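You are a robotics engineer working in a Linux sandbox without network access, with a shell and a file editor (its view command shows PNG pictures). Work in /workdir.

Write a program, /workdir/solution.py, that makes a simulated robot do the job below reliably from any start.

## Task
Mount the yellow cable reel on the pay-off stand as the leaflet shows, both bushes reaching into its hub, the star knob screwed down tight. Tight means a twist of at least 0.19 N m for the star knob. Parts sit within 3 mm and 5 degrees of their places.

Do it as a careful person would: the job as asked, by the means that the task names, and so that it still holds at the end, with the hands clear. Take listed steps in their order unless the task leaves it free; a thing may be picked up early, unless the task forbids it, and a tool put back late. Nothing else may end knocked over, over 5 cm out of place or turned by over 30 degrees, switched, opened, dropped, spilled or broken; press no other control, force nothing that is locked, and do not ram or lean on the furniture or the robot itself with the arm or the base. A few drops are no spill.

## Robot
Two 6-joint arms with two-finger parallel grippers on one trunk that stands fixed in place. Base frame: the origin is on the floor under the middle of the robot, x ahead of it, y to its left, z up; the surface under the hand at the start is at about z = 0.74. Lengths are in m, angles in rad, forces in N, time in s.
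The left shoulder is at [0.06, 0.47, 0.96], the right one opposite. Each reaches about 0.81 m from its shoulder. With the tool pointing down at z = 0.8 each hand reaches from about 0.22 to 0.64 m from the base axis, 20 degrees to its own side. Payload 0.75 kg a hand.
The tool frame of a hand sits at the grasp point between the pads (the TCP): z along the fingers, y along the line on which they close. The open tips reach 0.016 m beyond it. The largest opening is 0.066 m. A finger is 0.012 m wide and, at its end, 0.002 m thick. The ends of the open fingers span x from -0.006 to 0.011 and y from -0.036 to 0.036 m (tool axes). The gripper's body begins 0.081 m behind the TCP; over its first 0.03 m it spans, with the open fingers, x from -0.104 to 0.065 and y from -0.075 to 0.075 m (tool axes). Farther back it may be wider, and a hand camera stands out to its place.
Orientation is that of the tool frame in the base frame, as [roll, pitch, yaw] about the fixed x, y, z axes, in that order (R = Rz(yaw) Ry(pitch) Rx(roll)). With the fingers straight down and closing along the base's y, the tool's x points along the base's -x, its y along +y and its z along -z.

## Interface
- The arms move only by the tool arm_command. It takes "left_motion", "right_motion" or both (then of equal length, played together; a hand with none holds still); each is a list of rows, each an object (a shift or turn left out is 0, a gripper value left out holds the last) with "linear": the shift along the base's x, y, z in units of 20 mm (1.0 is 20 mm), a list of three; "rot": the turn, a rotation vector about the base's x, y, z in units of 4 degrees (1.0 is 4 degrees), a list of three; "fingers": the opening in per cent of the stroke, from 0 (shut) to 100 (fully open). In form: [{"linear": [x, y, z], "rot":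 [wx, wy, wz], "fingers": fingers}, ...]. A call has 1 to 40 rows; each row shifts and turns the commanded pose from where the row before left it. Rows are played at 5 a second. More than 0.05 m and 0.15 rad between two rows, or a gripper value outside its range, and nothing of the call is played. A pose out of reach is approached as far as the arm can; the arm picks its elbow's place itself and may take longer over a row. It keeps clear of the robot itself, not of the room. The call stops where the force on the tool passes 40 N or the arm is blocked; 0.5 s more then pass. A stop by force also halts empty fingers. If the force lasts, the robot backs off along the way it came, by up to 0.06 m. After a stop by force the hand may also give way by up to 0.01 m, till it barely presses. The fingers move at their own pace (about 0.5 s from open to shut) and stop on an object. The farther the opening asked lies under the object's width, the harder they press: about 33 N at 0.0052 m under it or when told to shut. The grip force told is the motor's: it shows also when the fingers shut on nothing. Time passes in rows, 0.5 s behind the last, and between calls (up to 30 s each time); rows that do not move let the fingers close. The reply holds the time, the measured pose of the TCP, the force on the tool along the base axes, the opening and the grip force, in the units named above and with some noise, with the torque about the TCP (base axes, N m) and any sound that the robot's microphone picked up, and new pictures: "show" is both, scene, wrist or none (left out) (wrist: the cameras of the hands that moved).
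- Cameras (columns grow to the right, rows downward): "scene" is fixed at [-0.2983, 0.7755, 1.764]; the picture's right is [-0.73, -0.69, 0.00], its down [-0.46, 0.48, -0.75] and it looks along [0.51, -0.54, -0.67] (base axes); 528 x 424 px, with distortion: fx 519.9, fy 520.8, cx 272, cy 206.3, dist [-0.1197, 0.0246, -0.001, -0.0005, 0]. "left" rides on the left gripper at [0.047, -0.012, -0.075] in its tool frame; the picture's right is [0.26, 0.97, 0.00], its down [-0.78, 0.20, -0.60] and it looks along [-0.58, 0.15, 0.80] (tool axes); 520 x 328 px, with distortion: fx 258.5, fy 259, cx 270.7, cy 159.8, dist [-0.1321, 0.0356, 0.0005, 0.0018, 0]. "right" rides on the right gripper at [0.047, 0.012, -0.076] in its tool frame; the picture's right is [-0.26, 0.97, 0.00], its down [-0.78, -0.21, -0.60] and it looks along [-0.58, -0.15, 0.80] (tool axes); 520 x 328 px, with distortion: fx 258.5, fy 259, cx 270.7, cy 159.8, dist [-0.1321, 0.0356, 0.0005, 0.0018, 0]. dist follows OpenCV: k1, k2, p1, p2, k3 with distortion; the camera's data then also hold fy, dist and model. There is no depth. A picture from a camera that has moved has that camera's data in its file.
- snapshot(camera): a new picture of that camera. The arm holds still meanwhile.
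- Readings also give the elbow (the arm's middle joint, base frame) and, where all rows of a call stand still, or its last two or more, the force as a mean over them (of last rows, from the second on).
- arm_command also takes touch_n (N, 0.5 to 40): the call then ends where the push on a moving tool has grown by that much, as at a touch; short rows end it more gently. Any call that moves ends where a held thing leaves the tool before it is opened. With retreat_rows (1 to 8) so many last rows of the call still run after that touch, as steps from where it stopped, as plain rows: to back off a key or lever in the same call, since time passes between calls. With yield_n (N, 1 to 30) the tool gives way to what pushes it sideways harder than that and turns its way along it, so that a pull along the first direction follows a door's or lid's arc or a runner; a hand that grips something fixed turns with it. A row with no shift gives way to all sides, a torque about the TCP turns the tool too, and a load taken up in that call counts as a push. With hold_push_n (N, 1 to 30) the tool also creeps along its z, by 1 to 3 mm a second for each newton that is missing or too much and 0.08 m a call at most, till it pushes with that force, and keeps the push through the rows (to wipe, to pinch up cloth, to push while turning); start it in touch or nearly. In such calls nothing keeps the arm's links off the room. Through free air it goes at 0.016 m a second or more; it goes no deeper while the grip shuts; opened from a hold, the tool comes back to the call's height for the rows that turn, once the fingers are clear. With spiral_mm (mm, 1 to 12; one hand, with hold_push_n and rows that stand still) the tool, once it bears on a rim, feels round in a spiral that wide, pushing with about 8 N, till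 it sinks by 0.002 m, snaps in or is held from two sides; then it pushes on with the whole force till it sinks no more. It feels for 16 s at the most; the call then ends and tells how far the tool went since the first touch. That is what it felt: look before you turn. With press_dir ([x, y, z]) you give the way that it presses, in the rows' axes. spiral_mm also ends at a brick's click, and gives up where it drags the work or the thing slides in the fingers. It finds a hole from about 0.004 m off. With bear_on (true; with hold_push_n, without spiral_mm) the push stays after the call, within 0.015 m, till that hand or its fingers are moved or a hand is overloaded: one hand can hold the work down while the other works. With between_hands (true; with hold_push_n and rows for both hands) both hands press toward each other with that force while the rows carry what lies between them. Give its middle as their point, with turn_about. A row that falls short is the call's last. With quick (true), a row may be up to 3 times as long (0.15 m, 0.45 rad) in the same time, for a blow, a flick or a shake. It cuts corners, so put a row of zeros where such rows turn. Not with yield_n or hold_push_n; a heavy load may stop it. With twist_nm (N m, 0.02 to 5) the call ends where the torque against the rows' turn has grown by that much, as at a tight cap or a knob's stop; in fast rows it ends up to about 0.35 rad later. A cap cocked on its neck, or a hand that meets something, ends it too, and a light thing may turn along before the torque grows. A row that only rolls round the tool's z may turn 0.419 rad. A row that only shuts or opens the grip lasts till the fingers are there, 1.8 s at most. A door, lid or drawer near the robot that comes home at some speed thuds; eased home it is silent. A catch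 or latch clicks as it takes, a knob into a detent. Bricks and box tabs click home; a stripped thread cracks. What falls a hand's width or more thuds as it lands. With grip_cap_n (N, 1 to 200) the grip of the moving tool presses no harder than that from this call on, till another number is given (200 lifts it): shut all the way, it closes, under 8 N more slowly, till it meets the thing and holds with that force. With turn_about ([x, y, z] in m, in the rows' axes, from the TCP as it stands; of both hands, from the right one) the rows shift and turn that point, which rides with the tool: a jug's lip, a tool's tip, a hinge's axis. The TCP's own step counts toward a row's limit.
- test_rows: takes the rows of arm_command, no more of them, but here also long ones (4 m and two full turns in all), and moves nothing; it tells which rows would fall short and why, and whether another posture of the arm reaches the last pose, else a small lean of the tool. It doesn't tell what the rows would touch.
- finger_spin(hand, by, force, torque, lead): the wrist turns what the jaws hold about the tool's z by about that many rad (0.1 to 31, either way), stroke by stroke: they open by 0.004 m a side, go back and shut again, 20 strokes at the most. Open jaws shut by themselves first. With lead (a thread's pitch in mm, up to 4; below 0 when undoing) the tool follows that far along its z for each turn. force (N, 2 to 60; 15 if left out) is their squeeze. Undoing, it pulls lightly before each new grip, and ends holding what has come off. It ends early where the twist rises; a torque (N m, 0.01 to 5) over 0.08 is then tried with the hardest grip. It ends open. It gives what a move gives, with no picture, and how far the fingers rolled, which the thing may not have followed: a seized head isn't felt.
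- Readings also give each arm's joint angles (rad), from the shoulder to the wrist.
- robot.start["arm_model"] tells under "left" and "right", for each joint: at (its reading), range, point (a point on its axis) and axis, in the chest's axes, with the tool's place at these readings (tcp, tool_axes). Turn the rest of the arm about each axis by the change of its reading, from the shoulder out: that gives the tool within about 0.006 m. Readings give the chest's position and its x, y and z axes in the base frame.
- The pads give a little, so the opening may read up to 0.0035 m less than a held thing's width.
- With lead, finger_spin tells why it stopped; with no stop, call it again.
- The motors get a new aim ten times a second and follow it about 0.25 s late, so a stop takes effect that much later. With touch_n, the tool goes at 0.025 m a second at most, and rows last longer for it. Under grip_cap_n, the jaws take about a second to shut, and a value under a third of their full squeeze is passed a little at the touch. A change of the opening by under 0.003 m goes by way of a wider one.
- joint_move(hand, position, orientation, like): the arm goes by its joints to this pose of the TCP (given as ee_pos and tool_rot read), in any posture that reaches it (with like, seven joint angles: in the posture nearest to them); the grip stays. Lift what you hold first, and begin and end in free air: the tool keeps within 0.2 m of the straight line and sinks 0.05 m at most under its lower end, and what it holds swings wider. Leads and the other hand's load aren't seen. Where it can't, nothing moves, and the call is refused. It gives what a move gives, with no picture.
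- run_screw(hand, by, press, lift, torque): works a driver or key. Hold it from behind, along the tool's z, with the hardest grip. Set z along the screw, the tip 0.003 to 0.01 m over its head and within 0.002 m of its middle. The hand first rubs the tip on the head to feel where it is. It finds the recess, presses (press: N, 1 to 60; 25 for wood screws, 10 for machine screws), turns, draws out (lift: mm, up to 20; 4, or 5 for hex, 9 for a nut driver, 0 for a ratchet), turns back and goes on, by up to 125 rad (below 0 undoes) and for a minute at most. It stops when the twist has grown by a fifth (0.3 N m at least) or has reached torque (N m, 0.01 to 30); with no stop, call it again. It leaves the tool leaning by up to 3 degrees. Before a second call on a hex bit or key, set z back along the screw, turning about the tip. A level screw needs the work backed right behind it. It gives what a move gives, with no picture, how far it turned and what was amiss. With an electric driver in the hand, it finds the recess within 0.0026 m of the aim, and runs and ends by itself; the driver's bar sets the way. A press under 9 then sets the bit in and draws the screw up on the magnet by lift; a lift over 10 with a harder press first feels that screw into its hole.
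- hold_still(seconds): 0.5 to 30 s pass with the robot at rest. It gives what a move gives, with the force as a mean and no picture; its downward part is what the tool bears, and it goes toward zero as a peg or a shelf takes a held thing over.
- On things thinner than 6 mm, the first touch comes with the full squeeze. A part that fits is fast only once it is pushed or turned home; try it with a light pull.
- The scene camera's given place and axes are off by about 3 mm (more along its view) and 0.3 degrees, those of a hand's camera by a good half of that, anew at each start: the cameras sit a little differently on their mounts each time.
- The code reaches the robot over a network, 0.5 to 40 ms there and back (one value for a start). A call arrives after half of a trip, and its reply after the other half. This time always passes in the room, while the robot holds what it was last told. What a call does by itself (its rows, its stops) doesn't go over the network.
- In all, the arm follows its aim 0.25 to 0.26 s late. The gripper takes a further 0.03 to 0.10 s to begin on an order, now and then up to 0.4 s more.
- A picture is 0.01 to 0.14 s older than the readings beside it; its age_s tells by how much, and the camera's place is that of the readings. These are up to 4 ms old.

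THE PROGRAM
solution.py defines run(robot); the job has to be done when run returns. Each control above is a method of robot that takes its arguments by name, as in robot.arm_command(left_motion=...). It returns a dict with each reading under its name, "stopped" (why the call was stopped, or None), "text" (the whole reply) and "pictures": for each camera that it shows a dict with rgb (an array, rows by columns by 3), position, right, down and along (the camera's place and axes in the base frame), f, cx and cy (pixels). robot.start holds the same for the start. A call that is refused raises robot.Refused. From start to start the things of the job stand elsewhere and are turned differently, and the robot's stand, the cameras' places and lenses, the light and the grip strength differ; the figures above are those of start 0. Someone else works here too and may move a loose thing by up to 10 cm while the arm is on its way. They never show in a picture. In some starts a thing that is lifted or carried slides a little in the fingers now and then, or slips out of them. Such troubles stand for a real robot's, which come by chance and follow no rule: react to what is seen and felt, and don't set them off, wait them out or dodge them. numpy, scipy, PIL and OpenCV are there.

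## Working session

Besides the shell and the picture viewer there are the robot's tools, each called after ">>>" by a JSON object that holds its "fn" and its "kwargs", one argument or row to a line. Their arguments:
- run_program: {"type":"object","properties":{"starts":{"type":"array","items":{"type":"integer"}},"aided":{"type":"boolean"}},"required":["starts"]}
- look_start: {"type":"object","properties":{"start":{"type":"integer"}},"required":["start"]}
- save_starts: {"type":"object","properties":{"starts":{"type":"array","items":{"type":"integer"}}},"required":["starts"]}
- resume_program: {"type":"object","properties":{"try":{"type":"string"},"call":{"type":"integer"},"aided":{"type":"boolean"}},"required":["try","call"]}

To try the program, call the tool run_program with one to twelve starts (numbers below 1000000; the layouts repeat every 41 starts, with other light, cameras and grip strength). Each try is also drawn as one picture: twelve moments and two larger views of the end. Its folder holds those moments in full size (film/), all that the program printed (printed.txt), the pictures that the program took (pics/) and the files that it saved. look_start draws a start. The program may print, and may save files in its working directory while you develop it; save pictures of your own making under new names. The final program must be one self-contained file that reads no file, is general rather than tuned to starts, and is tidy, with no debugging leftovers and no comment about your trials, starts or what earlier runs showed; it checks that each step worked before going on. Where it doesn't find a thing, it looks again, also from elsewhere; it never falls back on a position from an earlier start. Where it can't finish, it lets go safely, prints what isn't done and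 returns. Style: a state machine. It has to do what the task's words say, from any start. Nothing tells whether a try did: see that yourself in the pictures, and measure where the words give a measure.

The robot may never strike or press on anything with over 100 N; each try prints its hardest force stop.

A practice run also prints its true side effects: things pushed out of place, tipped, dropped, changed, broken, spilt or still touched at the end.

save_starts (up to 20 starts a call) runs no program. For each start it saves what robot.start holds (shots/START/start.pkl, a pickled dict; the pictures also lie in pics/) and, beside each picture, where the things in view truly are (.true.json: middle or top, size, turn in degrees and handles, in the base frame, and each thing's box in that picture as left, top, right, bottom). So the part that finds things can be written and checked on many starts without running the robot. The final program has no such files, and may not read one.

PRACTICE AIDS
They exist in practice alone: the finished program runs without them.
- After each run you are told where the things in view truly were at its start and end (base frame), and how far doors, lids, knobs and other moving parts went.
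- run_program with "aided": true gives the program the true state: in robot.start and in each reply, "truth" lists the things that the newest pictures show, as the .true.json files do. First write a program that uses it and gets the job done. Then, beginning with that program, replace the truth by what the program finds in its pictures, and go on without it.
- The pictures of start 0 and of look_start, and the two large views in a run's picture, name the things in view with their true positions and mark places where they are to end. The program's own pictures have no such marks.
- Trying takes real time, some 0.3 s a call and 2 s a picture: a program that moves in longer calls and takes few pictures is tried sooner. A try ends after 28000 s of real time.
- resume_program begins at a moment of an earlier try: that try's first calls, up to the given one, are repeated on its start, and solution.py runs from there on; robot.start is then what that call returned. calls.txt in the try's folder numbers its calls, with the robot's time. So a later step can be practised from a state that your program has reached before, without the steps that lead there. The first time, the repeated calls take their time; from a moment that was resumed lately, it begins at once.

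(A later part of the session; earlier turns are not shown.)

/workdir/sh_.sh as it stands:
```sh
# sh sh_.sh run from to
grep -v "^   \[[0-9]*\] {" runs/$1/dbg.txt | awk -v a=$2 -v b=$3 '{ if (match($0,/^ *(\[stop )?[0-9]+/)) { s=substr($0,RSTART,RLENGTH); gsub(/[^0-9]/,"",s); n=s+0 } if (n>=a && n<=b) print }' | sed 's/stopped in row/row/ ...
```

```bash
cd /workdir && head -c 29000 src/70_job.py
```

```text
# ---------------------------------------------------------------- the job

# Where a hand looks for the stand: x, and y toward its own side.
STAND_SEARCH = [(0.44, 0.0), (0.40, 0.15), (0.55, -0.08), (0.32, -0.08), (0.55, 0.2)]
# Distance, turn and lean of the pictures of the stand that calibrate an arm.
STAND_VIEWS = [(0.30, -35, 0), (0.30, 35, 0), (0.30, 0, -20), (0.27, 0, 25), (0.24, 0, 0)]
# Rounds of pictures of the table: x, y toward the hand's own side, distance, turn and lean.
TABLE_VIEWS = [[(0.27, 0.12, 0.33, 0, -20), (0.55, 0.28, 0.33, 0, 0), (0.40, 0.32, 0.40, 0, -10)],
               [(0.33, 0.48, 0.33, 0, -15), (0.55, 0.50, 0.35, 0, 0), (0.60, 0.12, 0.35, 0, 0),
                (0.42, 0.0, 0.38, 0, -5), (0.25, 0.0, 0.33, 0, -15), (0.36, 0.22, 0.30, 40, -10)]]
# Turn and lean of close pictures of a part that lies anyhow; the first three with a free sight are taken.
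CLOSE_VIEWS = [(-45, -10), (45, -10), (0, 25), (70, 15), (-70, 15), (0, -30), (100, -5), (-100, -5)]
HOVER = Stand.top + 6 * MM
REEL_RELEASE = 57 * MM
# The knob's underside when it has dropped over the stud's tip, and the limit below which it has.
KNOB_STARTED, KNOB_SUNK = Stand.top - 4 * MM, Stand.top - 1.5 * MM
KNOB_PULL = 4
# The twist at which the knob is left, as the motors read it with their own friction.
TIGHT_TWIST = 0.6
MOST_TROUBLES, MOST_ATTEMPTS = 14, 36


class Job:
    """The state machine: each state is a method that returns the next state, or None at the end.

    calibrate -> survey -> choose -> approach -> pick -> carry -> thread -> check -> choose ...
    A part that is put down on the way goes pick -> put_down -> choose. The knob goes
    carry -> start_knob -> check -> screw <-> tighten -> inspect. The reel goes thread -> seat_reel
    -> check, and an upper bush that stays on the hub's rim check -> jiggle -> check. A trouble
    leads to recover, a lost part to search.
    """

    def __init__(self, robot):
        self.robot = robot
        self.arms = [Arm(robot, "left"), Arm(robot, "right")]
        self.room = Room(Calibration(self.arms), make_parts())
        self.reel, self.knob = self.room.parts[2], self.room.parts[5]
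        self.arm, self.plan, self.held, self.strokes = self.arms[0], None, None, None
        self.views, self.troubles, self.attempts, self.setbacks = [], 0, 0, 0

    def run(self, state):
        while state is not None:
            try:
                state = state()
            except (Trouble, self.robot.Refused) as trouble:
                print(f"Trouble: {trouble}.")
                self.troubles += 1
                spent = self.troubles > MOST_TROUBLES or self.attempts > MOST_ATTEMPTS
                state = self.give_up if spent else self.recover

    def count_attempt(self):
        self.attempts += 1
        if self.attempts > MOST_ATTEMPTS:
            raise Trouble("too many attempts")

    @property
    def next_part(self):
        return next(part for part in self.room.parts if not part.mounted)

    @property
    def part(self):
        return self.plan.part if self.plan else self.next_part

    @property
    def watcher(self):
        return self.arms[self.arm is self.arms[0]]

    # ------------------------------------------------------------ looking

    def park(self, arm):
        travel(self.room, arm, make_pose([0.30, arm.chain.shoulder[1], 1.0], tool_axes(0.0)), speed=0.24)

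    def look_at(self, arm, target, distance, turn, lean):
        """A picture of the target, or None if the hand cannot get there."""
        goal = viewpoint(arm, np.asarray(target), distance, turn * DEG, lean * DEG)
        if goal is None:
            return None
        travel(self.room, arm, goal, speed=0.24)
        return arm.look()

    def examine(self, place):
        """Look at a place from three sides; tells whether the part lies there, and notes how."""
        def in_sight(turn, lean):
            goal = viewpoint(arm, place, 0.26, turn * DEG, lean * DEG)
            if goal is None or self.room.clearance(arm, goal, FULL_OPENING) < 5 * MM:
                return False
            sight = np.linspace(place, apply(goal, arm.told_mount[:3, 3]), 40)[5:]
            return self.room.distance(sight, self.part).min() > 3 * MM

        arm = self.arm = min(self.arms, key=lambda arm: arm.radius(place))
        self.park(self.watcher)
        views = [self.look_at(arm, place, 0.26, *way) for way in [way for way in CLOSE_VIEWS if in_sight(*way)][:3]]
        return len(views) > 1 and self.room.make_out(views, self.part, place)

    def look_in_hand(self):
        """Find how the held part sits between the fingers."""
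        view, body = self.arm.look(), self.part.body
        self.check_hold()
        spread = body.spread(4, 3, 3, 3)
        fit = align(view, body, self.arm.pose @ self.held, spread, (8, 5, 3, 2, 1.5, 1.5))
        if fit.support < 0.7:
            wide = align(view, body, self.arm.pose @ self.held, 2 * spread, (22, 14, 8, 5, 3, 2, 1.5))
            fit = max(fit, wide, key=lambda fit: fit.count)
        if fit.support > 0.5:
            self.held = inverse(self.arm.pose) @ fit.pose

    def holds(self):
        return self.held is not None and abs(self.arm.opening - self.part.width) < 5 * MM

    def check_hold(self):
        if not self.holds():
            raise Trouble(f"the {self.part.name} is not in the fingers")

    def watch(self, poses=()):
        """A picture of the spindle from the free hand, placed by the stand as it shows there.

        Returns it with the test for what the working hand and the parts in these poses hide.
        """
        def hidden(points, parts=()):
            to_tool = inverse(self.arm.pose)
            covered = behind_fingers(apply(to_tool, view.eye), apply(to_tool, points), self.arm.opening, 2 * MM)
            for body, pose in parts:
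                covered |= body.crossings(apply(inverse(pose), view.eye), apply(inverse(pose), points), 3 * MM)[0]
            return covered

        stack = [(part.body, part.pose) for part in self.room.parts if part.mounted] + list(poses)
        for distance, turn in ((0.34, 0), (0.38, 15), (0.38, -15)):
            view = self.look_at(self.watcher, self.room.foot + 0.05 * UP, distance, turn, 22)
            fit = view and fit_stand(view, self.room.stand, bare=False, hidden=lambda points: hidden(points, stack))
            if fit:
                view.shift(self.room.stand @ inverse(fit.pose))
                return view, hidden
        raise Trouble("the stand does not show")

    def find_on_spindle(self, part):
        """The pose of a part that sits on the spindle, at its seat or higher up, or None."""
        seat = raised(self.room.stand, part.seat)
        view, hidden = self.watch([(part.body, seat)])
        if part.body is SPRING:
            return seat if spring_seated(view, seat) else raised(self.room.stand, Stand.shoulder)
        play = 3 if part.body is REEL else 0.7
        best = None
        for height in np.arange(part.seat, Stand.top, 4 * MM):
            guess = raised(self.room.stand, height)
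            if part.body.symmetry:
                guess = search(view, part.body, guess, 1 * MM, hidden)
            fit = align(view, part.body, guess, part.body.spread(3, play, play, 2.5), (4, 3, 2, 1.5, 1.5), hidden)
            if fit.support > 0.5 and (best is None or fit.count > best.count):
                best = fit
            if fit.support > 0.7:
                break
        return best and best.pose

    # ------------------------------------------------------------ over the spindle

    def over_spindle(self, height, turn=0.0):
        """The tool's pose that holds the part on the spindle's axis with its underside at this height."""
        place = self.room.foot + UP * height - self.arm.spindle_offset
        return holding(self.held, upright(place), self.arm.bearing(self.room.foot) + turn)

    def held_pose(self):
        return nudged(self.arm.pose @ self.held, np.r_[0, 0, 0, self.arm.spindle_offset])

    def held_height(self):
        return self.held_pose()[2, 3] - TABLE_Z

    def threaded(self):
        return self.room.on_spindle(self.held_pose()) and self.held_height() < KNOB_SUNK

    def centre(self, height, within):
        """Bring the held part onto the spindle's axis while the other hand watches from the side."""
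        arm, body = self.arm, self.part.body
        spread = body.spread(2, 3, 3 if body is REEL else 0.7, 3)
        for _ in range(4):
            arm.settle(self.over_spindle(height), 0.6 * within, 2 * MM, self.held)
            self.check_hold()
            if body is SPRING:
                return
            view, hidden = self.watch([(body, self.held_pose())])
            fit = align(view, body, self.held_pose(), spread, (7, 5, 3, 2, 1.5, 1.5), hidden,
                        arm.bearing(self.room.foot))
            if fit.support < 0.45:
                return
            arm.spindle_offset = fit.position - (arm.pose @ self.held)[:3, 3]
            if level_distance(fit.position, self.room.foot) < within:
                return

    def lower_to(self, height):
        """Lower the held part along the spindle; tells whether it got down that far."""
        self.arm.move(self.over_spindle(height), 0.025, rest=1, free=False, touch_n=25)
        self.check_hold()
        return self.held_height() < height + 7 * MM

    def feel_for_bore(self):
        self.arm.command([{}] * 5, hold_push_n=6, spiral_mm=4, press_dir=[0, 0, -1])
        self.check_hold()

    def lower_past(self, edge):
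        """Lower the held part past an edge of the spindle at this height, by feel if it catches."""
        if not self.lower_to(edge - 13 * MM):
            self.feel_for_bore()
            if self.held_height() > edge - 3 * MM:
                raise Trouble(f"the {self.part.name} is caught on the spindle")
            self.arm.spindle_offset[:2] += (self.room.foot - self.held_pose()[:3, 3])[:2]

    def release_height(self):
        """The lowest height on the spindle at which the hand has room to let the part go."""
        for height in np.arange(self.part.seat + 2 * MM, Stand.top - 25 * MM, 2 * MM):
            tool = self.over_spindle(height)
            gap = self.room.clearance(self.arm, tool, self.part.opening, self.part)
            if gap > 3 * MM and self.arm.reaches(tool):
                break
        return height

    def let_go(self, opening):
        """Open the fingers and lift the hand clear."""
        arm, grasp = self.arm, self.arm.pose
        arm.grip(opening)
        self.held, arm.laden = None, False
        arm.rise(raised(grasp, max(TABLE_Z + CARRY + 25 * MM - grasp[2, 3], 0.03)), 0.1)

    # ------------------------------------------------------------ states

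    def calibrate(self):
        """Find the stand, and each arm's errors from several pictures of it."""
        calibration = self.room.calibration = Calibration(self.arms)
        self.views = []
        self.park(self.arms[1])
        for arm in self.arms:
            for x, y in STAND_SEARCH:
                view = self.look_at(arm, [x, y * np.sign(arm.chain.shoulder[1]), TABLE_Z + 0.02], 0.36, 0, 10)
                guess = view and Map([view]).stand()
                fit = guess is not None and fit_stand(view, guess, rough=True)
                if fit:
                    break
            else:
                raise Trouble(f"the {arm.side} hand does not find the stand")
            calibration.add(view, fit)
            self.views.append(view)
            for distance, turn, lean in STAND_VIEWS:
                view = self.look_at(arm, self.room.foot + 0.02 * UP, distance, turn, lean)
                fit = view and fit_stand(view, self.room.stand, rough=calibration.count(arm) < 2)
                if fit:
                    calibration.add(view, fit)
                    self.views.append(view)
            if calibration.count(arm) < 4:
                raise Trouble(f"the {arm.side} hand sees too little of the stand")
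            self.views += self.look_round(arm, TABLE_VIEWS[0])
        return self.survey

    def look_round(self, arm, places):
        """Pictures of the table on this arm's side; the arm ends parked."""
        side = np.sign(arm.chain.shoulder[1])
        views = [self.look_at(arm, [x, y * side, TABLE_Z], distance, turn * side, lean)
                 for x, y, distance, turn, lean in places]
        self.park(arm)
        return list(filter(None, views))

    def survey(self):
        """Find the leaflet and the parts, with more pictures if one is missing."""
        parts = self.room.parts
        if len(self.room.take_in(self.views, parts)) < len(parts):
            for arm in self.arms:
                self.views += self.look_round(arm, TABLE_VIEWS[1])
            self.room.take_in(self.views, parts)
        self.views = []
        return self.choose

    def search(self):
        """Look for a part that is not where it was: round the hand first, then all over the table."""
        part, near = self.part, [*self.arm.pose[:2, 3], TABLE_Z]
        part.pose = None
        self.park(self.watcher)
        views = list(filter(None, [self.look_at(self.arm, near, 0.38, turn, -5) for turn in (-35, 35)]))
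        examined = []
        for places in ([], *TABLE_VIEWS):
            for arm in (self.arm, self.watcher) if places else ():
                views += self.look_round(arm, places)
            if part in self.room.take_in(views, self.room.parts if places else [part]):
                if part.lifted:
                    self.examine(part.body.middle(part.pose))
                return self.choose
            for place in self.room.likely_places(views, part)[:2]:
                if all(np.linalg.norm(place - other) > 15 * MM for other in examined):
                    examined.append(place)
                    if self.examine(place):
                        return self.choose
        print(f"The {part.name} is nowhere to be seen.")
        return self.give_up

    def choose(self):
        """Plan the way of the next part."""
        self.plan = None
        if self.part.pose is None:
            return self.search
        self.count_attempt()
        self.plan = make_plan(self.room, self.arms, self.part)
        self.arm, self.setbacks = self.plan.grip.arm, 0
        return self.approach

    def approach(self):
        """Look at the part from close by."""
        part, grip = self.part, self.plan.grip
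        self.park(self.watcher)
        travel(self.room, self.arm, part.backed_off(part.grasp_in(part.pose, grip.yaw, grip.lean)))
        fit = locate(self.arm.look(), part.body, part.pose, 22 * MM)
        if fit.support < 0.5:
            raise Trouble(f"the {part.name} is not where it was")
        shift, tilt = level_distance(fit.position, part.pose[:3, 3]), tilt_of(inverse(part.pose) @ fit.pose)
        part.pose = fit.pose
        return self.pick if shift < 6 * MM and tilt < 6 * DEG else self.choose

    def pick(self):
        """Grip the part and lift it a little."""
        part, arm, (_, _, lean, yaw) = self.part, self.arm, self.plan.grip
        if part.body is KNOB:
            yaw += knob_grip_turn(part.pose, yaw)
        grasp = part.grasp_in(part.pose, yaw, lean)
        ready = nudged(grasp, np.r_[0, 0, 0, 28 * MM * (UP if tilt_of(part.pose) < LEVEL else part.pose[:3, 2])])
        arm.move(ready, 0.08, fingers=part.opening)
        arm.settle(ready, 1 * MM, 3 * MM)
        arm.move(grasp, 0.04, rest=1)
        if arm.pose[2, 3] > grasp[2, 3] + 6 * MM:
            raise Trouble(f"the fingers do not get down to the {part.name}")
        arm.settle(grasp, 1 * MM, 1 * MM, tries=2)
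        arm.grip(0.0, grip_cap_n=200)
        self.held = inverse(arm.pose) @ part.pose
        self.check_hold()
        part.pose, part.lifted, arm.laden = None, True, part.body is REEL
        if self.onward() in (self.carry, self.put_down):
            arm.move(raised(arm.pose, 30 * MM), 0.06)
        self.look_in_hand()
        return self.onward()

    def onward(self):
        """The state that goes on with the held part; a reel or knob on the spindle is not lifted off."""
        if self.part is self.reel and self.threaded():
            return self.seat_reel
        if self.part.body is KNOB and self.room.on_spindle(self.held_pose()) and self.held_height() < HOVER - 3 * MM:
            return self.try_knob
        return self.carry if self.plan.stop is None else self.put_down

    def put_down(self):
        """Set the part on the table for the next grip; one that is set on its rim is looked at again."""
        part, arm, stop = self.part, self.arm, self.plan.stop

        def above(height):
            return holding(self.held, raised(stop, height), self.plan.stop_yaw)

        travel(self.room, arm, above(30 * MM), part, self.held)
        self.look_in_hand()
        arm.move(above(8 * MM), 0.04)
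        arm.settle(above(8 * MM), 3 * MM, 2 * MM, self.held, tries=2)
        arm.move(above(0.0), 0.015, rest=1, free=False)
        self.check_hold()
        place = arm.pose @ self.held
        if tilt_of(stop) > LEVEL:
            self.let_go(FULL_OPENING)
            return self.search
        part.pose, part.lifted = upright([*place[:2, 3], TABLE_Z], yaw_of(place)), False
        self.let_go(part.opening)
        return self.choose

    def carry(self):
        """Bring the part over the spindle."""
        travel(self.room, self.arm, self.over_spindle(CARRY), self.part, self.held)
        if self.part.body is not SPRING:
            self.look_in_hand()
        self.arm.move(self.over_spindle(HOVER + 3 * MM), 0.04)
        return self.start_knob if self.part is self.knob else self.thread

    def thread(self):
        """Lower the part down the spindle and let it go at or just over its seat."""
        if self.part.body is REEL:
            self.arm.settle(self.over_spindle(HOVER), 1.5 * MM, 3 * MM, self.held)
            self.lower_to(REEL_RELEASE + 8 * MM)
            return self.seat_reel
        self.centre(HOVER, 1.2 * MM)
        self.lower_past(Stand.top)
        self.arm.settle(self.over_spindle(138 * MM), 0.8 * MM, 3 * MM, self.held, tries=3)
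        self.lower_past(Stand.shoulder)
        self.lower_to(self.release_height())
        self.let_go(self.part.opening)
        return self.check

    def seat_reel(self):
        """Centre the reel just over the neck of the lower bush and let it down onto it."""
        self.centre(REEL_RELEASE, 0.8 * MM)
        self.let_go(self.reel.opening)
        return self.check

    def check(self):
        """See whether the part sits in its seat; one that is stuck higher up is taken again."""
        part = self.part
        part.lie(part.bodies[0], raised(self.room.stand, part.seat))
        self.park(self.arm)
        part.pose = self.find_on_spindle(part)
        if part.pose is None:
            print(f"The {part.name} is not on the spindle.")
            return self.search
        height = part.pose[2, 3] - TABLE_Z
        if part is self.knob:
            return self.screw if height < KNOB_SUNK else self.choose
        part.mounted = height < part.seat + 2.5 * MM and tilt_of(part.pose) < 4 * DEG
        print(f"The {part.name} is {'mounted' if part.mounted else 'stuck above its seat'}.")
        if part.mounted:
            part.pose = raised(self.room.stand, part.seat)
        elif part.body is NECK_DOWN_BUSH and height < self.reel.seat + REEL.height + 2 * MM:
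            return self.jiggle
        return self.choose

    def jiggle(self):
        """Move the reel to and fro by its flange, so that the upper bush drops into its hub."""
        self.count_attempt()
        arm, grasp = plan_flange_grasp(self.room, self.arms, self.reel)
        self.arm = arm
        self.park(self.watcher)
        travel(self.room, arm, raised(grasp, 0.09))
        arm.move(raised(grasp, 30 * MM), 0.06, fingers=FLANGE_OPENING)
        arm.settle(raised(grasp, 30 * MM), 1 * MM, 3 * MM)
        arm.move(grasp, 0.03, rest=1)
        arm.settle(grasp, 1.5 * MM, 1.5 * MM, tries=3)
        arm.grip(0.0)
        if abs(arm.opening - 36 * MM) > 5 * MM:
            raise Trouble("the reel's flange is not between the fingers")
        middle = arm.pose
        for angle in np.array([0, 180, 45, 225, 90, 270, 135, 315]) * DEG:
            arm.move(nudged(middle, np.r_[0, 0, 0, heading(angle) * 3 * MM]), 0.008, free=False)
        arm.move(middle, 0.008, free=False)
        self.let_go(FLANGE_OPENING + 3 * MM)
        return self.check

    def start_knob(self):
        """Feel the knob onto the stud and give it the first part of a turn."""
        arm = self.arm
        self.centre(HOVER - 2 * MM, 0.9 * MM)
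        self.feel_for_bore()
        self.park(self.watcher)
        path = [self.over_spindle(self.held_height(), -turn * DEG) for turn in range(5, 91, 5)]
        arm.follow(list(takewhile(lambda tool: arm.reaches(tool, 40 * DEG), path)), rest=1, free=False)
        return self.try_knob

    def try_knob(self):
        """Pull the knob lightly; it is let go only if its thread holds."""
        arm, before = self.arm, self.held_height()
        arm.command([{}] * 12, hold_push_n=KNOB_PULL, press_dir=[0, 0, 1])
        self.check_hold()
        if self.held_height() < before + 2 * MM:
            self.knob.pose = raised(self.room.stand, KNOB_STARTED)
            self.let_go(FULL_OPENING)
            return self.screw
        arm.move(raised(arm.pose, max(HOVER + 3 * MM - self.held_height(), 0)), 0.03, free=False)
        self.count_attempt()
        self.setbacks += 1
        if self.setbacks > 4:
            raise Trouble("the star knob does not go onto its stud")
        arm.move(self.over_spindle(HOVER + 3 * MM), 0.04)
        self.look_in_hand()
        return self.start_knob

    def stroke(self, last, **options):
        """Turn the hand round the knob's axis from where it is to this turn."""
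        first = self.hand_turn()
        turns = np.linspace(first, last, int(abs(last - first) / PATH_TURN) + 2)[1:]
        self.arm.follow([self.knob_grasp(turn) for turn in turns], **options)

    def knob_grasp(self, turn):
        return knob_grasp(self.knob, self.strokes, self.knob.pose[:3, 3], turn)

    def hand_turn(self):
        return wrapped(yaw_of(self.arm.pose) + np.pi - self.arm.bearing(self.knob.pose[:3, 3]))

    def look_at_knob(self):
        """With the open fingers round the knob, find its place and its lobes as this hand sees them."""
        fit = locate(self.arm.look(), KNOB, self.knob.pose, 5 * MM)
        if fit.support < 0.5:
            raise Trouble("the star knob does not show between the fingers")
        self.knob.pose = upright(fit.position, yaw_of(fit.pose))

    def screw(self):
        """Turn the knob down stroke by stroke, with a light grip, until its twist rises."""
        self.count_attempt()
        self.strokes = plan_strokes(self.room, self.arms, self.knob)
        arm, _, half = self.strokes
        self.arm = arm
        self.park(self.watcher)
        travel(self.room, arm, raised(self.knob_grasp(0.0), 25 * MM))
        self.look_at_knob()
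        arm.move(self.knob_grasp(0.0), 0.05)
        turned = 0.0
        while turned < 8 * 2 * np.pi:
            self.stroke(half)
            arm.settle(self.knob_grasp(half), 1.2 * MM, 2.5 * MM, tries=2)
            self.stroke(-half, fingers=0.0, free=False, twist_nm=0.2, grip_cap_n=15)
            gripped, ended, turn = abs(arm.opening - self.knob.width) < 6 * MM, arm.stopped, half - self.hand_turn()
            arm.grip(self.knob.opening)
            if not gripped:
                raise Trouble("the star knob is not between the fingers")
            turned += turn
            self.knob.pose[2, 3] = max(self.knob.pose[2, 3] - 1.5 * MM * turn / (2 * np.pi), TABLE_Z + self.knob.seat)
            if ended:
                return self.tighten
        raise Trouble("the star knob turns without getting tight")

    def tighten(self):
        """With the hardest grip, turn the knob on in small steps until it is tight."""
        arm, half = self.arm, min(self.strokes.half, 60 * DEG)
        self.stroke(half - 15 * DEG)
        self.look_at_knob()
        first = half - 15 * DEG + knob_grip_turn(self.knob.pose, yaw_of(arm.pose) + np.pi)
        self.stroke(first)
        arm.settle(self.knob_grasp(first), 1 * MM, 2 * MM, tries=3)
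        arm.grip(0.0, grip_cap_n=200)
        for turn in np.arange(first, -half, -2 * DEG)[1:]:
            arm.follow([self.knob_grasp(turn)], rest=1, free=False)
            if arm.torque[2] > TIGHT_TWIST or arm.stopped:
                break
        twist = arm.torque[2]
        self.let_go(FULL_OPENING)
        if twist > TIGHT_TWIST:
            print(f"The star knob is turned down with a twist of {twist:.2f} N m.")
            return self.inspect
        return self.screw

    def inspect(self):
        """See that the tight knob is right down, and clear the hands."""
        pose = self.find_on_spindle(self.knob)
        if pose is None or pose[2, 3] > TABLE_Z + self.knob.seat + 2.5 * MM:
            raise Trouble("the star knob is not down in its place")
        self.knob.mounted = True
        for arm in self.arms:
            self.park(arm)
        print("The reel is mounted and the star knob is tight.")
        return None

    def recover(self):
        """After a trouble, go on with a part that is still held, or else look for it."""
        if self.room.table_top is None:
            return self.calibrate
        self.arm.command([{}])
        if self.holds():
            self.setbacks += 1
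            if self.plan.stop is not None:
                self.room.barred.append(self.plan.stop[:3, 3])
            if self.plan.stop is not None or self.setbacks > 2:
                self.plan_spare_place()
            return self.onward()
        at_spindle = self.room.on_spindle(self.part.pose) if self.part.pose is not None else (
            level_distance(self.arm.pose[:3, 3], self.room.foot) < 40 * MM)
        self.let_go(self.arm.opening + 10 * MM)
        return self.check if at_spindle else self.search

    def give_up(self):
        """Set down what is held, clear the hands and tell what is left to do."""
        steps = [self.set_aside] + [partial(self.park, arm) for arm in (self.arm, self.watcher)]
        for step in steps:
            try:
                step()
            except (Trouble, self.robot.Refused) as trouble:
                print(f"Trouble: {trouble}.")
        left = [part.name for part in self.room.parts if not part.mounted]
        print("Not done: " + (", ".join(left) or "clearing the hands") + ".")
        return None

    def set_aside(self):
        """Leave a held part on the spindle if it is threaded, or else on the table."""
        if self.holds() and not self.threaded():
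            self.plan_spare_place()
            self.put_down()
        elif self.held is not None:
            self.let_go(self.part.opening)

    def plan_spare_place(self):
        """Change the plan so that the held part is put down at a free place."""
        for place in free_places(self.room, self.part, [self.arm]):
            grip = best_grip(self.room, self.arm, self.part, place, self.plan.grip.lean, MARGINS[1], taking=False)
            if grip:
                self.plan = self.plan._replace(stop=place, stop_yaw=grip.yaw)
                return
        raise Trouble(f"there is no room to put the {self.part.name} down")


def run(robot):
    job = Job(robot)
    job.run(job.calibrate)
```

```bash
cd /workdir && tail -c +29001 src/70_job.py; cat dev.py; cat exp_drop2.py; cat ed.py
```

```text
# ================================================================ development harness
import re, pickle, sys, traceback, builtins, time
np.set_printoptions(linewidth=200,suppress=True)
LOG=[]; CHECK={}; DBG=open('dbg.txt','w')
def dbg(*a): builtins.print(*a,file=DBG,flush=True)
def print(*a): builtins.print(*a); dbg('PRINT',*a)
class Spy:
    def __init__(s,r): s.r=r; s.start=r.start; s.Refused=r.Refused; s.n=0; s.t=0; s.truth=[]; s.f=open('replies.txt','w')
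    def __getattr__(s,k):
        def call(**kw):
            x=getattr(s.r,k)(**kw); s.n+=1
            s.t=x.get('t',s.t)
            if x.get('pictures'): s.truth=x.get('truth',[])
            opts={a:(len(b) if 'motion' in a else b) for a,b in kw.items()}; side='left' if 'left_motion' in kw else 'right'
            s.f.write(f'--- {s.n} {k} {opts}\n'+' | '.join(l for l in x.get('text','').split('\n') if not l.startswith(('chest','truth','left' if side=='right' else 'right')) and 'elbow' not in l)[:900]+'\n'); s.f.flush()
            if x.get('stopped'): dbg('   [stop %d] %s'%(s.n,x['stopped']))
            extra={a:b for a,b in x.items() if not a.startswith(('left','right','chest','stop')) and a not in('t','stopped','text','pictures','truth','taken')}
            if extra: dbg('   [%d]'%s.n,extra)
            return x
        return call
NAMES={id(DISC):'disc',id(NECK_UP_BUSH):'lower',id(NECK_DOWN_BUSH):'upper',id(REEL):'reel',id(SPRING):'spring',id(KNOB):'knob',id(HUB_UP_KNOB):'knob'}
def true_of(n,near):
    c=[t for t in JOB.robot.truth if t['name'].split()[-1]==('bush' if n in('lower','upper') else n)]
    if not c: return ''
    t=min(c,key=lambda t:np.linalg.norm(np.array(t['centre'])-near)); return 'true %s t%s y%s'%(t['centre'],t['tilt'],t['yaw'])
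_align=align
def align(view,shape,guess,spread,spans,hidden=None,bearing=0.0):
    f=_align(view,shape,guess,spread,spans,hidden,bearing)
    who=sys._getframe(1).f_code.co_name; who2=sys._getframe(2).f_code.co_name
    if who in('locate','fit_stand'): who=who2
    if who not in('measure_mount','<listcomp>','confirm','refined'):
        n=NAMES.get(id(shape),'stand'); e=step_between(guess,f.pose); S=JOB.room.stand
        rel=(f.position-(S[:3,3] if S is not None else 0))*1e3
        if who!='calibrate' and not(who=='watch' and spans[0]==8) and not(who=='find_on_spindle' and f.support<.4):
            dbg('    %d %s %s s%.2f n%d d%s r%s at%s tilt%.1f'%(JOB.robot.n,who,n,f.support,f.count,(e[3:]*1e3).round(1),np.degrees(e[:3]).round(1),rel.round(1),tilt_of(f.pose)/DEG),true_of(n,f.position) if n!='stand' else '')
        if hasattr(view,'entry'): view.entry['fits'].append(dict(who=who,n=n,guess=guess,pose=f.pose,support=f.support,cam=view.pose,tool=view.tool))
    return f
_look=Arm.look
def look(self):
    v=_look(self)
    v.entry=dict(call=JOB.robot.n,state=STATE[0],png=cv2.imencode('.png',v.rgb.astype(np.uint8))[1],focal=v.focal,centre=v.centre,dist=v.dist,pose=v.pose,tool=v.tool,opening=v.opening,side=self.side,joints=v.joints,fits=[],truth=JOB.robot.truth,other=[(a.pose,a.opening) for a in JOB.arms if a is not self][0]); LOG.append(v.entry); return v
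Arm.look=look
STATE=['']
def snapshot(j):
    ai=lambda a:j.arms.index(a); P=j.plan
    return dict(arms=[dict(errors=a.errors,mount_shift=a.mount_shift.copy(),mount_information=a.mount_information.copy(),aim=a.aim,spindle_offset=a.spindle_offset.copy(),laden=a.laden,told_mount=a.told_mount,chain=dict(a.chain.__dict__)) for a in j.arms],
        stand=j.room.stand,leaflet=j.room.leaflet,top=None if j.room.table_top is None else np.packbits(j.room.table_top),parts=[(None if p.pose is None else p.pose.copy(),p.mounted) for p in j.room.parts],flipped=[p.upside_down for p in j.room.parts],arm=ai(j.arm),held=j.held,
        plan=P and (j.room.parts.index(P.part),P.grip.cost,ai(P.grip.arm),P.grip.lean,P.grip.yaw,P.stop,P.stop_yaw),strokes=j.strokes and (ai(j.strokes.arm),*j.strokes[1:]))
def restore(j,c):
    for a,d in zip(j.arms,c['arms']):
        d=dict(d); a.chain.__dict__.update(d.pop('chain')); a.__dict__.update(d)
    j.room.calibration.stand=c['stand']; j.room.leaflet=c['leaflet']; j.room.table_top=np.unpackbits(c['top']).reshape(len(MAP_X),-1)>0
    for p,(q,m) in zip(j.room.parts,c['parts']): p.pose,p.mounted=q,m
    j.arm=j.arms[c['arm']]; j.held=c['held']; P=c['plan']; S=c['strokes']
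    j.plan=P and Plan(j.room.parts[P[0]],Grip(P[1],j.arms[P[2]],P[3],P[4]),P[5],P[6]); j.strokes=S and Strokes(j.arms[S[0]],*S[1:])
def wrap(name):
    f=getattr(Job,name)
    def g(self,*a,**k):
        STATE[0]=name; CHECK[self.robot.n,name]=snapshot(self)
        dbg('%d t%.0f %s'%(self.robot.n,self.robot.t,name.upper()))
        r=f(self,*a,**k)
        if name=='choose' and self.plan:
            P=self.plan; dbg('    plan',P.part.name,P.grip.arm.side,'lean',round(P.grip.lean/DEG),'turn',round((P.grip.yaw-P.grip.arm.bearing(P.part.pose[:3,3]))/DEG),'cost %.1f'%P.grip.cost,'at',P.part.pose[:3,3].round(3),'stop',None if P.stop is None else (P.stop[:3,3].round(3),round(tilt_of(P.stop)/DEG),round((P.stop_yaw-P.grip.arm.bearing(P.stop[:3,3]))/DEG)))
        if name=='survey': dbg('    stand',self.room.foot.round(4),[np.degrees(a.errors[:6]).round(1) for a in self.arms],[None if p.pose is None else p.pose[:2,3].round(3) for p in self.room.parts])
        return r
    setattr(Job,name,g)
for _n in 'calibrate survey search choose approach pick put_down carry thread seat_reel jiggle check start_knob try_knob screw tighten inspect recover give_up'.split(): wrap(_n)
_fis=fit_in_space
def fit_in_space(views,body,place):
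    t0=time.time(); p,s=_fis(views,body,place); m=body.middle(p)
    dbg('    %d SPACE %s%s n%d s%.2f t%.0f at%s %.0fs'%(JOB.robot.n,NAMES[id(body)],'^'*(body is HUB_UP_KNOB),len(views),s,tilt_of(p)/DEG,m.round(3),time.time()-t0),true_of(NAMES[id(body)],m))
    return p,s
_command=Arm.command
def command(self,rows,**o):
    _command(self,rows,**o); j=JOB; fr=[sys._getframe(k).f_code.co_name for k in range(1,5)]
    if STATE[0] in('thread','start_knob','try_knob','put_down','seat_reel') and self is j.arm and j.held is not None and ('lower_to' in fr or 'hold_push_n' in o or o=={} and fr[0]=='follow' and fr[1]=='start_knob'):
        dbg('    %d held at'%j.robot.n,((j.held_pose()[:3,3]-j.room.foot)*1e3).round(1),'F',self.force,'off',(self.spindle_offset*1e3).round(1))
    if STATE[0]=='screw' and 'twist_nm' in o or STATE[0]=='tighten' and fr[1]=='tighten':
        dbg('    %d turn %d w%.1f F'%(j.robot.n,j.hand_turn()/DEG,self.opening*1e3),self.force,'M',self.torque)
    if STATE[0]=='pick' and 'grip_cap_n' in o:
        dbg('    %d grip w%.1f F'%(j.robot.n,self.opening*1e3),self.force)
Arm.command=command
def run(robot):
    global JOB
    spy=Spy(robot); chosen=None
    for path,n,name,then in RESUME:
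        t=float(re.search(r'--- %d .*\nt: ([0-9.]+)'%n,open(f'/workdir/runs/{path}/replies.txt').read()).group(1))
        if abs(t-robot.start.get('t',-9))<2.5: chosen=path,n,name,then
    if chosen:
        path,n,name,then=chosen; s=int(path.split('start')[1]); spy.n=n; spy.t=robot.start['t']
        spy.start=pickle.load(open(f'/workdir/runs/{path}/log.pkl','rb')).get('start') or pickle.load(open(f'/workdir/shots/{s%41}/start.pkl','rb'))
    else: assert robot.start['t']<1,robot.start['t']
    JOB=Job.__new__(Job); JOB.robot=spy; JOB.room=Room(Calibration([]),[]); JOB.__init__(spy); state=JOB.calibrate
    if chosen:
        restore(JOB,pickle.load(open(f'/workdir/runs/{path}/log.pkl','rb'))['check'][n,name]); state=getattr(JOB,then)
        for a in JOB.arms: a.take(robot.start)
    try:
        JOB.run(state)
        dbg('end t%.0f'%spy.t,[(t['name'].split()[-1],t['centre'],t['tilt']) for t in spy.snapshot(camera='scene').get('truth',[])])
    finally: pickle.dump(dict(log=LOG,check=CHECK,start={k:spy.start[k] for k in spy.start if k not in('pictures','truth')}|dict(pictures={k:spy.start['pictures'][k] for k in('left','right')})),open('log.pkl','wb'))
RESUME=[]
import random
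ST=dict(k=None)
_cmd2=Arm.command
def command2(self,rows,**o):
    if ST['k'] is not None and self is JOB.arm:
        if len(rows)>ST['k']:
            k=ST['k']; ST['k']=None
            rows=[dict(r) for r in rows[:k+1]]; rows[k]['fingers']=100
            _cmd2(self,rows+[{}]*3,**o); self.aim=self.joints; raise Trouble('TEST DROP')
        ST['k']-=len(rows)
    _cmd2(self,rows,**o)
Arm.command=command2
_carry=Job.carry
def carry(self):
    n=NAMES[id(self.part.body)]
    if 'rnd' not in ST:
        ST['rnd']=r=random.Random(int(self.room.foot[0]*1e7)); ST['todo']={'upper','knob',r.choice(['disc','lower','reel','lower','disc'])}
    if n in ST['todo']:
        ST['todo'].remove(n); ST['k']=ST['rnd'].randint(4,12)
    r=_carry(self); ST['k']=None
    return r
Job.carry=carry
def sub(f,*pairs):
    f='/workdir/src/'+f if not f.startswith('/') else f
    s=open(f).read()
    for a,b in zip(pairs[::2],pairs[1::2]):
        assert s.count(a)==1,(s.count(a),a)
        s=s.replace(a,b)
    open(f,'w').write(s)
```

```bash
cd /workdir && python sm.py 044 | cut -c1-1500
```

```text
== 044_start123 disc:L25/0 lower:R45/-50 <<89 Trouble: TEST DROP.>> search@94 lower:R-48/80 put_down@115 search@123 lower:R45/-50 reel:L0/0 upper:L25/0 <<202 Trouble: the upper bush is not where it was.>> search@209 upper:R45/60 <<223 Trouble: TEST DROP.>> search@228 upper:R-45/-20 put_down@248 upper:L5/-20 spring:L5/60 knob:R45/-44 <<324 Trouble: TEST DROP.>> search@328 knob:R45/-40 [stop 365] stopped in row 5 (right hand): it sank and bears again, or  screw@370 [stop 411] stopped in row 31 (left hand): the torque grew by the amoun tighten@412 <<412 The star knob is turned down with a twist of 0.74 N m.>> <<431 The reel is mounted and the star knob is tight.>> END t860 r0.812 b0.843 s0.866 k0.890
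== 044_start124 disc:L5/-90 <<39 Trouble: the cork disc is not where it was.>> search@45 disc:L5/-110 lower:L15/0 <<85 Trouble: TEST DROP.>> search@90 lower:R-48/-60 put_down@115 search@123 lower:R35/-40 reel:L5/0 upper:R35/-30 <<225 Trouble: TEST DROP.>> search@230 upper:R30/0 spring:R35/30 knob:R35/44 <<305 Trouble: TEST DROP.>> search@310 knob:R-48/-30 <<323 Trouble: the star knob is not in the fingers.>> search@333 knob:R-48/30 <<341 Trouble: the star knob is not in the fingers.>> search@354 knob:R-48/-30 <<362 Trouble: the star knob is not in the fingers.>> search@374 knob:R-48/-30 <<382 Trouble: the star knob is not in the fingers.>> search@391 knob:R-48/30 <<399 Trouble: the star knob is not in the fingers.>> search@407 knob:R-48/-30 <<415 Trouble: the star knob is not in the fingers.>> search@424 knob:R-48/-30 put_down@441 search@449 knob:R-45/-77 put_down@470 knob:L20/-64 screw@513 [stop 550] stopped in row 22 (left hand): the torque grew by the amoun tighten@551 <<551 The star knob is turned down with a twist of 0.81 N m.>> <<566 The reel is mounted and the star knob is tight.>> END t1154 r0.812 b0.843 s0.866 k0.890
== 044_start127 disc:L15/-70 <<39 Trouble: the cork disc is not where it was.>> search@45 disc:R20/100 [stop 77] stopped in row 5 (right hand): it sank and bears again, or i <<64 Trouble: the cork disc is not in the fingers.>> <<81 The cork disc is stuck above its seat.>> disc:L40/20 disc:L40/20 [stop 101] stopped in row 3 (left hand): the force on the tool passed  <<93 Trouble: the left arm was stopped: stopped in row 3 (left hand): the force on the tool passed its limit at 44 N (the readings are from after the stop); the commanded pose is now the measured one.>> put_down@102 [stop 103] stopped in row 3 (left hand): the force on the tool passed  <<102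 Trouble: the left arm was stopped: stopped in row 3 (left hand): the force on the tool passed its limit at 55 N (the readings are from after the stop); the commanded pose is now the measured one.>> put_down@104 [stop 105] stopped in row 3 (left hand): the force on the tool passed  <<104 Trouble: the left arm was stopped: stopped in row 3 (left hand): the force on the tool passed its limit at 57 N (the readings are from after the stop); the commanded pose is now the measured one.>> put_down@106 [stop 107] stopped in row 4 (left hand): the held thing left the tool; <<106 Trouble: the left arm was stopped: stopped in row 4 (left hand): the held thing left the tool; the commanded pose is now the measured one.>> [stop 110] stopped in row 6 (left hand): the arm was blocked (hand on  <<107 Trouble: the left arm was stopped: stopped in
== 044_start129 disc:R0/0 put_down@52 disc:L20/-10 lower:R15/0 put_down@110 lower:L25/-10 reel:L25/20 <<164 Trouble: TEST DROP.>> search@169 reel:L25/-20 upper:L35/0 <<228 Trouble: TEST DROP.>> <<233 The upper bush is not on the spindle.>> search@236 upper:R0/0 put_down@286 upper:L25/-10 <<337 The upper bush is stuck above its seat.>> jiggle@339 spring:R0/0 put_down@374 spring:L20/0 knob:R40/8 put_down@426 knob:L25/-23 <<444 Trouble: TEST DROP.>> search@448 knob:L25/-23 screw@498 [stop 564] stopped in row 5 (left hand): the torque grew by the amount tighten@565 <<565 The star knob is turned down with a twist of 0.61 N m.>> <<579 The reel is mounted and the star knob is tight.>> END t1075 r0.812 b0.843 s0.866 k0.890
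== 044_start130 disc:R35/-50 <<52 Trouble: TEST DROP.>> search@56 disc:R35/-50 lower:L20/-60 reel:L10/0 upper:R35/40 <<180 Trouble: TEST DROP.>> search@184 upper:R35/40 spring:R35/-30 knob:R35/43 <<262 Trouble: TEST DROP.>> search@266 knob:R35/43 [stop 306] stopped in row 5 (right hand): it sank and bears again, or  screw@311 [stop 349] stopped in row 27 (left hand): the torque grew by the amoun tighten@350 <<350 The star knob is turned down with a twist of 0.65 N m.>> <<368 The reel is mounted and the star knob is tight.>> END t744 r0.812 b0.843 s0.866 k0.890
== 044_start132 disc:R5/0 put_down@48 disc:L10/-70 [stop 67] stopped in row 1 (left hand): the force on the tool passed i <<60 Trouble: the cork disc is not in the fingers.>> search@70 <<70 The cork disc is nowhere to be seen.>> give_up@123 <<123 Not done: cork disc, lower bush, reel, upper bush, spring, star knob.>> END t224 d0.768/t90 b0.752 r0.773 b0.752 s0.751 k0.752
== 044_start134 disc:R35/50 [stop 61] stopped in row 5 (right hand): it sank and bears again, or i [stop 66] stopped in row 5 (right hand): it sank and bears again, or i <<55 Trouble: the cork disc is not in the fingers.>> lower:L5/0 <<86 Trouble: TEST DROP.>> search@91 lower:L5/0 reel:L5/0 upper:R35/-30 <<191 Trouble: TEST DROP.>> search@196 <<207 Trouble: no hand can take the upper bush where it lies.>> search@210 <<248 Trouble: no hand can take the upper bush where it lies.>> search@251 <<326 Trouble: no hand can take the upper bush where it lies.>> search@329 <<404 Trouble: no hand can take the upper bush where it lies.>> search@407 <<482 Trouble: no hand can take the upper bush where it lies.>> search@485 <<524 Trouble: no hand can take the upper bush where it lies.>> search@527 <<602 Trouble: no hand can take the upper bush where it lies.>> search@605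 <<643 Trouble: no hand can take the upper bush where it lies.>> search@646 <<721 Trouble: no hand can take the upper bush where it lies.>> search@724 <<798 Trouble: no hand can take the upper bush where it lies.>> search@801 <<876 Trouble: no hand can take the upper bush where it lies.>> search@879 <<918 Trouble: no hand can take the upper bush where it lies.>> give_up@918 <<918 Not done: upper bush, spring, star knob.>> END t1785 r0.812 b0.757/t131 s0.751 k0.752
== 044_start139 disc:R10/-50 lower:R10/20 reel:L45/40 <<113 Trouble: TEST DROP.>> search@117 reel:L45/40 upper:R25/70 <<191 Trouble: TEST DROP.>> <<196 The upper bush is not on the spindle.>> search@199 upper:R10/-40 <<291 The upper bush is stuck above its seat.>> jiggle@294 spring:R10/0 knob:R10/-14 <<353 Trouble: TEST DROP.>> search@357 knob:R10/15 [stop 400] stopped in row 5 (right hand): it sank and bears again, or  screw@405 [stop 442] stopped in row 21 (right hand): the torque grew by the amou tighten@443 <<443 The star knob is turned down with a twist of 0.67 N m.>> <<459 The reel is mounted and the star knob is tight.>> END t901 r0.812 b0.843 s0.866 k0.890
```

```bash
cd /workdir && sh sh_.sh 044_start127 45 115; echo ------; sh sh_.sh 044_start134 30 70
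```

```text
45 t78 SEARCH
49 t84 CHOOSE
    plan cork disc right lean 20 turn 100 cost 6.5 at [ 0.229 -0.113  0.74 ] stop None
49 t84 APPROACH
    53 approach disc s0.96 n103 d[-1.5  0.7 -2.1] r[-0.1 -0.1 -0. ] at[-163.8 -133.7   -2.1] tilt0.1 true [0.234, -0.113, 0.744] t0 y-162.0
53 t98 PICK
    58 grip w54.4 F [ 3.   5.  10.9]
    60 look_in_hand disc s0.85 n79 d[0.2 0.1 1. ] r[-0.5  0.6 -0. ] at[-165.3 -138.1   26.6] tilt1.2 true [0.233, -0.117, 0.773] t0 y-161.0
60 t106 CARRY
    63 look_in_hand disc s0.82 n75 d[-0.4 -0.4  0.1] r[-0.2  0.1 -0. ] at[ -0.2  -1.9 169.6] tilt2.7 true [0.396, 0.017, 0.916] t3 y89.0
64 t114 THREAD
    66 watch stand s0.97 n118 d[-1.6  2.8  2.3] r[-0.   0.1 -0. ] at[ 0.6 -1.   0.1] tilt0.1 
    66 centre disc s0.94 n47 d[-0.9 -1.4  1.9] r[-0.1  0.6 -0. ] at[ -1.5  -1.8 158. ] tilt0.8 true [0.396, 0.018, 0.903] t1 y90.0
    71 watch stand s0.96 n114 d[-1.7  2.6  2.3] r[-0.   0.1 -0. ] at[ 0.4 -1.2  0.4] tilt0.1 
    71 centre disc s0.95 n47 d[-0.  -0.1 -0.5] r[0.5 0.5 0. ] at[ -0.4   0.3 155.6] tilt1.0 true [0.397, 0.02, 0.9] t0 y89.0
    72 held at [  0.1  -0.9 138.8] F [-3.2 -5.1  0. ] off [-0.9 -1.5  1.4]
    76 held at [  1.2   1.9 128.6] F [-0.9 -2.8  8.1] off [-0.9 -1.5  1.4]
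   [stop 77] row 5 (right hand): it sank and bears again, or is held from two sides
    77 held at [  1.    1.2 124.6] F [-3.2 -4.5 -4.2] off [-0.9 -1.5  1.4]
    78 held at [ 4.2  3.6 69.6] F [ 1.9  1.1 12.3] off [-1.9 -2.7  1.4]
PRINT Trouble: the cork disc is not in the fingers.
78 t140 RECOVER
81 t145 CHECK
    85 watch stand s0.96 n119 d[-1.8  3.   2.5] r[ 0.   0.1 -0. ] at[ 0.5 -0.6 -0.2] tilt0.1 
    85 find_on_spindle disc s0.57 n63 d[-0.4  0.3 -5.7] r[3.5 2.2 0. ] at[-0.4  0.3 14.3] tilt4.1 true [0.398, 0.021, 0.871] t19 y89.0
    85 find_on_spindle disc s0.47 n51 d[0.3 0.  2.1] r[-2.2  4.1 -0. ] at[  0.3   0.  122.1] tilt4.6 true [0.398, 0.021, 0.871] t19 y89.0
    85 find_on_spindle disc s0.47 n52 d[ 0.4  0.4 -0.2] r[-4.5  1.9  0. ] at[  0.4   0.4 123.8] tilt4.9 true [0.398, 0.021, 0.871] t19 y89.0
    85 find_on_spindle disc s0.43 n47 d[1.  0.8 0.9] r[-4.5 -0.4  0. ] at[  1.    0.8 128.9] tilt4.5 true [0.398, 0.021, 0.871] t19 y89.0
    85 find_on_spindle disc s0.44 n49 d[ 0.8  0.7 -2.4] r[-4.4  0.9  0. ] at[  0.8   0.7 129.6] tilt4.5 true [0.398, 0.021, 0.871] t19 y89.0
    85 find_on_spindle disc s0.40 n44 d[ 0.3  0.4 -3.9] r[ 1.   3.4 -0. ] at[  0.3   0.4 132.1] tilt3.6 true [0.398, 0.021, 0.871] t19 y89.0
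PRINT The cork disc is stuck above its seat.
85 t151 CHOOSE
    plan cork disc left lean 40 turn 20 cost 14.5 at [0.393 0.018 0.754] stop (array([0.505, 0.545, 0.74 ]), 0, -50)
85 t151 APPROACH
    89 approach disc s0.44 n47 d[-0.4  0.4  0.6] r[-0.1 -0.   0. ] at[-7.8  5.1 15. ] tilt4.0 true [0.398, 0.021, 0.871] t19 y89.0
    89 approach disc s0.59 n64 d[ 1.  -0.7 -0.1] r[-2.8 -0.8  0.1] at[-6.7  4.5 14.9] tilt1.5 true [0.398, 0.021, 0.871] t19 y89.0
    89 approach disc s0.45 n49 d[ 1.8 -0.4 -2.7] r[-0.5  2.8  0.2] at[ 1.4 -0.2 11.6] tilt5.8 true [0.398, 0.021, 0.871] t19 y89.0
89 t163 CHOOSE
    plan cork disc left lean 40 turn 20 cost 13.3 at [0.387 0.022 0.755] stop (array([0.505, 0.545, 0.74 ]), 0, -50)
89 t163 APPROACH
    93 approach disc s0.64 n69 d[ 0.5 -0.4 -0. ] r[-0.1  0.   0. ] at[-7.3  4.6 14.8] tilt1.5 true [0.398, 0.021, 0.871] t19 y89.0
    93 approach disc s0.63 n68 d[ 0.1 -0.1 -0.1] r[-0.1 -0.1  0. ] at[-7.2  4.5 14.7] tilt1.3 true [0.398, 0.021, 0.871] t19 y89.0
    93 approach disc s0.63 n68 d[-0.4  0.  -0.1] r[-0.2 -0.1  0. ] at[-7.2  4.5 14.7] tilt1.3 true [0.398, 0.021, 0.871] t19 y89.0
93 t173 PICK
    100 grip w58.8 F [-6.5  8.3  8. ]
   [stop 101] row 3 (left hand):  44 N 
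PRINT Trouble: the left arm was stopped: row 3 (left hand):  44 N 
101 t182 RECOVER
102 t183 PUT_DOWN
   [stop 103] row 3 (left hand):  55 N 
PRINT Trouble: the left arm was stopped: row 3 (left hand):  55 N 
103 t184 RECOVER
104 t185 PUT_DOWN
   [stop 105] row 3 (left hand):  57 N 
PRINT Trouble: the left arm was stopped: row 3 (left hand):  57 N 
105 t186 RECOVER
106 t187 PUT_DOWN
   [stop 107] row 4 (left hand): the held thing left the tool
PRINT Trouble: the left arm was stopped: row 4 (left hand): the held thing left the tool
107 t189 RECOVER
   [stop 110] row 6 (left hand): the arm was blocked (hand on something outside)
PRINT Trouble: the left arm was stopped: row 6 (left hand): the arm was blocked (hand on something outside)
110 t193 RECOVER
113 t196 CHECK
------
39 t58 SURVEY
    stand [0.3988 0.0744 0.74  ] [array([-0.2,  0.2, -0.1, -0.7,  0.4, -3.8]), array([-1.1, -0.2, -0.4,  4.6, -0.8, -0.6])] [array([ 0.33 , -0.216]), array([ 0.268, -0.049]), array([0.3
39 t58 CHOOSE
    plan cork disc right lean 35 turn 50 cost 6.7 at [ 0.33  -0.216  0.74 ] stop None
39 t58 APPROACH
    42 approach disc s0.98 n106 d[ 0.1  0.8 -0.4] r[-0.1 -0.  -0. ] at[ -67.5 -291.8   -0.4] tilt0.1 true [0.327, -0.221, 0.744] t0 y18.0
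42 t72 PICK
    49 grip w53.1 F [-0.2 -0.1  2. ]
    51 look_in_hand disc s0.87 n81 d[ 2.2 -0.8  1.7] r[-0.6 -0.1  0. ] at[ -66.8 -293.6   31.7] tilt1.0 true [0.328, -0.223, 0.776] t0 y18.0
51 t82 CARRY
    54 look_in_hand disc s0.89 n82 d[-0.  -0.1 -0.1] r[ 0.   0.1 -0. ] at[  0.5  -0.2 167.2] tilt1.7 true [0.396, 0.069, 0.913] t1 y-17.0
55 t88 THREAD
    59 watch stand s0.76 n91 d[-1.7  2.4  2.1] r[ 0.1 -0.1 -0. ] at[ 0.6 -1.2 -0.8] tilt0.1 
    59 centre disc s0.92 n46 d[-0.7 -1.2  2.1] r[ 1.6 -0.4 -0. ] at[ -0.1  -1.1 160. ] tilt1.6 true [0.397, 0.07, 0.905] t1 y-17.0
    60 held at [  1.1   2.9 147. ] F [1.  1.4 3. ] off [-0.7 -1.2  2.1]
   [stop 61] row 5 (right hand): it sank and bears again, or is held from two sides
    61 held at [  2.8   2.5 129.6] F [-3.  -4.2  3.4] off [-0.7 -1.2  2.1]
    65 held at [  0.4  -0.  125.6] F [ -7.2 -10.7  12.8] off [-3.5 -3.8  2.1]
   [stop 66] row 5 (right hand): it sank and bears again, or is held from two sides
    66 held at [  0.2  -0.3 122.4] F [-4.  -7.   3.6] off [-3.5 -3.8  2.1]
    67 held at [ 3.1  2.9 39.5] F [-2.7 -5.5  5.5] off [-3.7 -3.5  2.1]
PRINT Trouble: the cork disc is not in the fingers.
67 t121 RECOVER
70 t125 CHECK
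```

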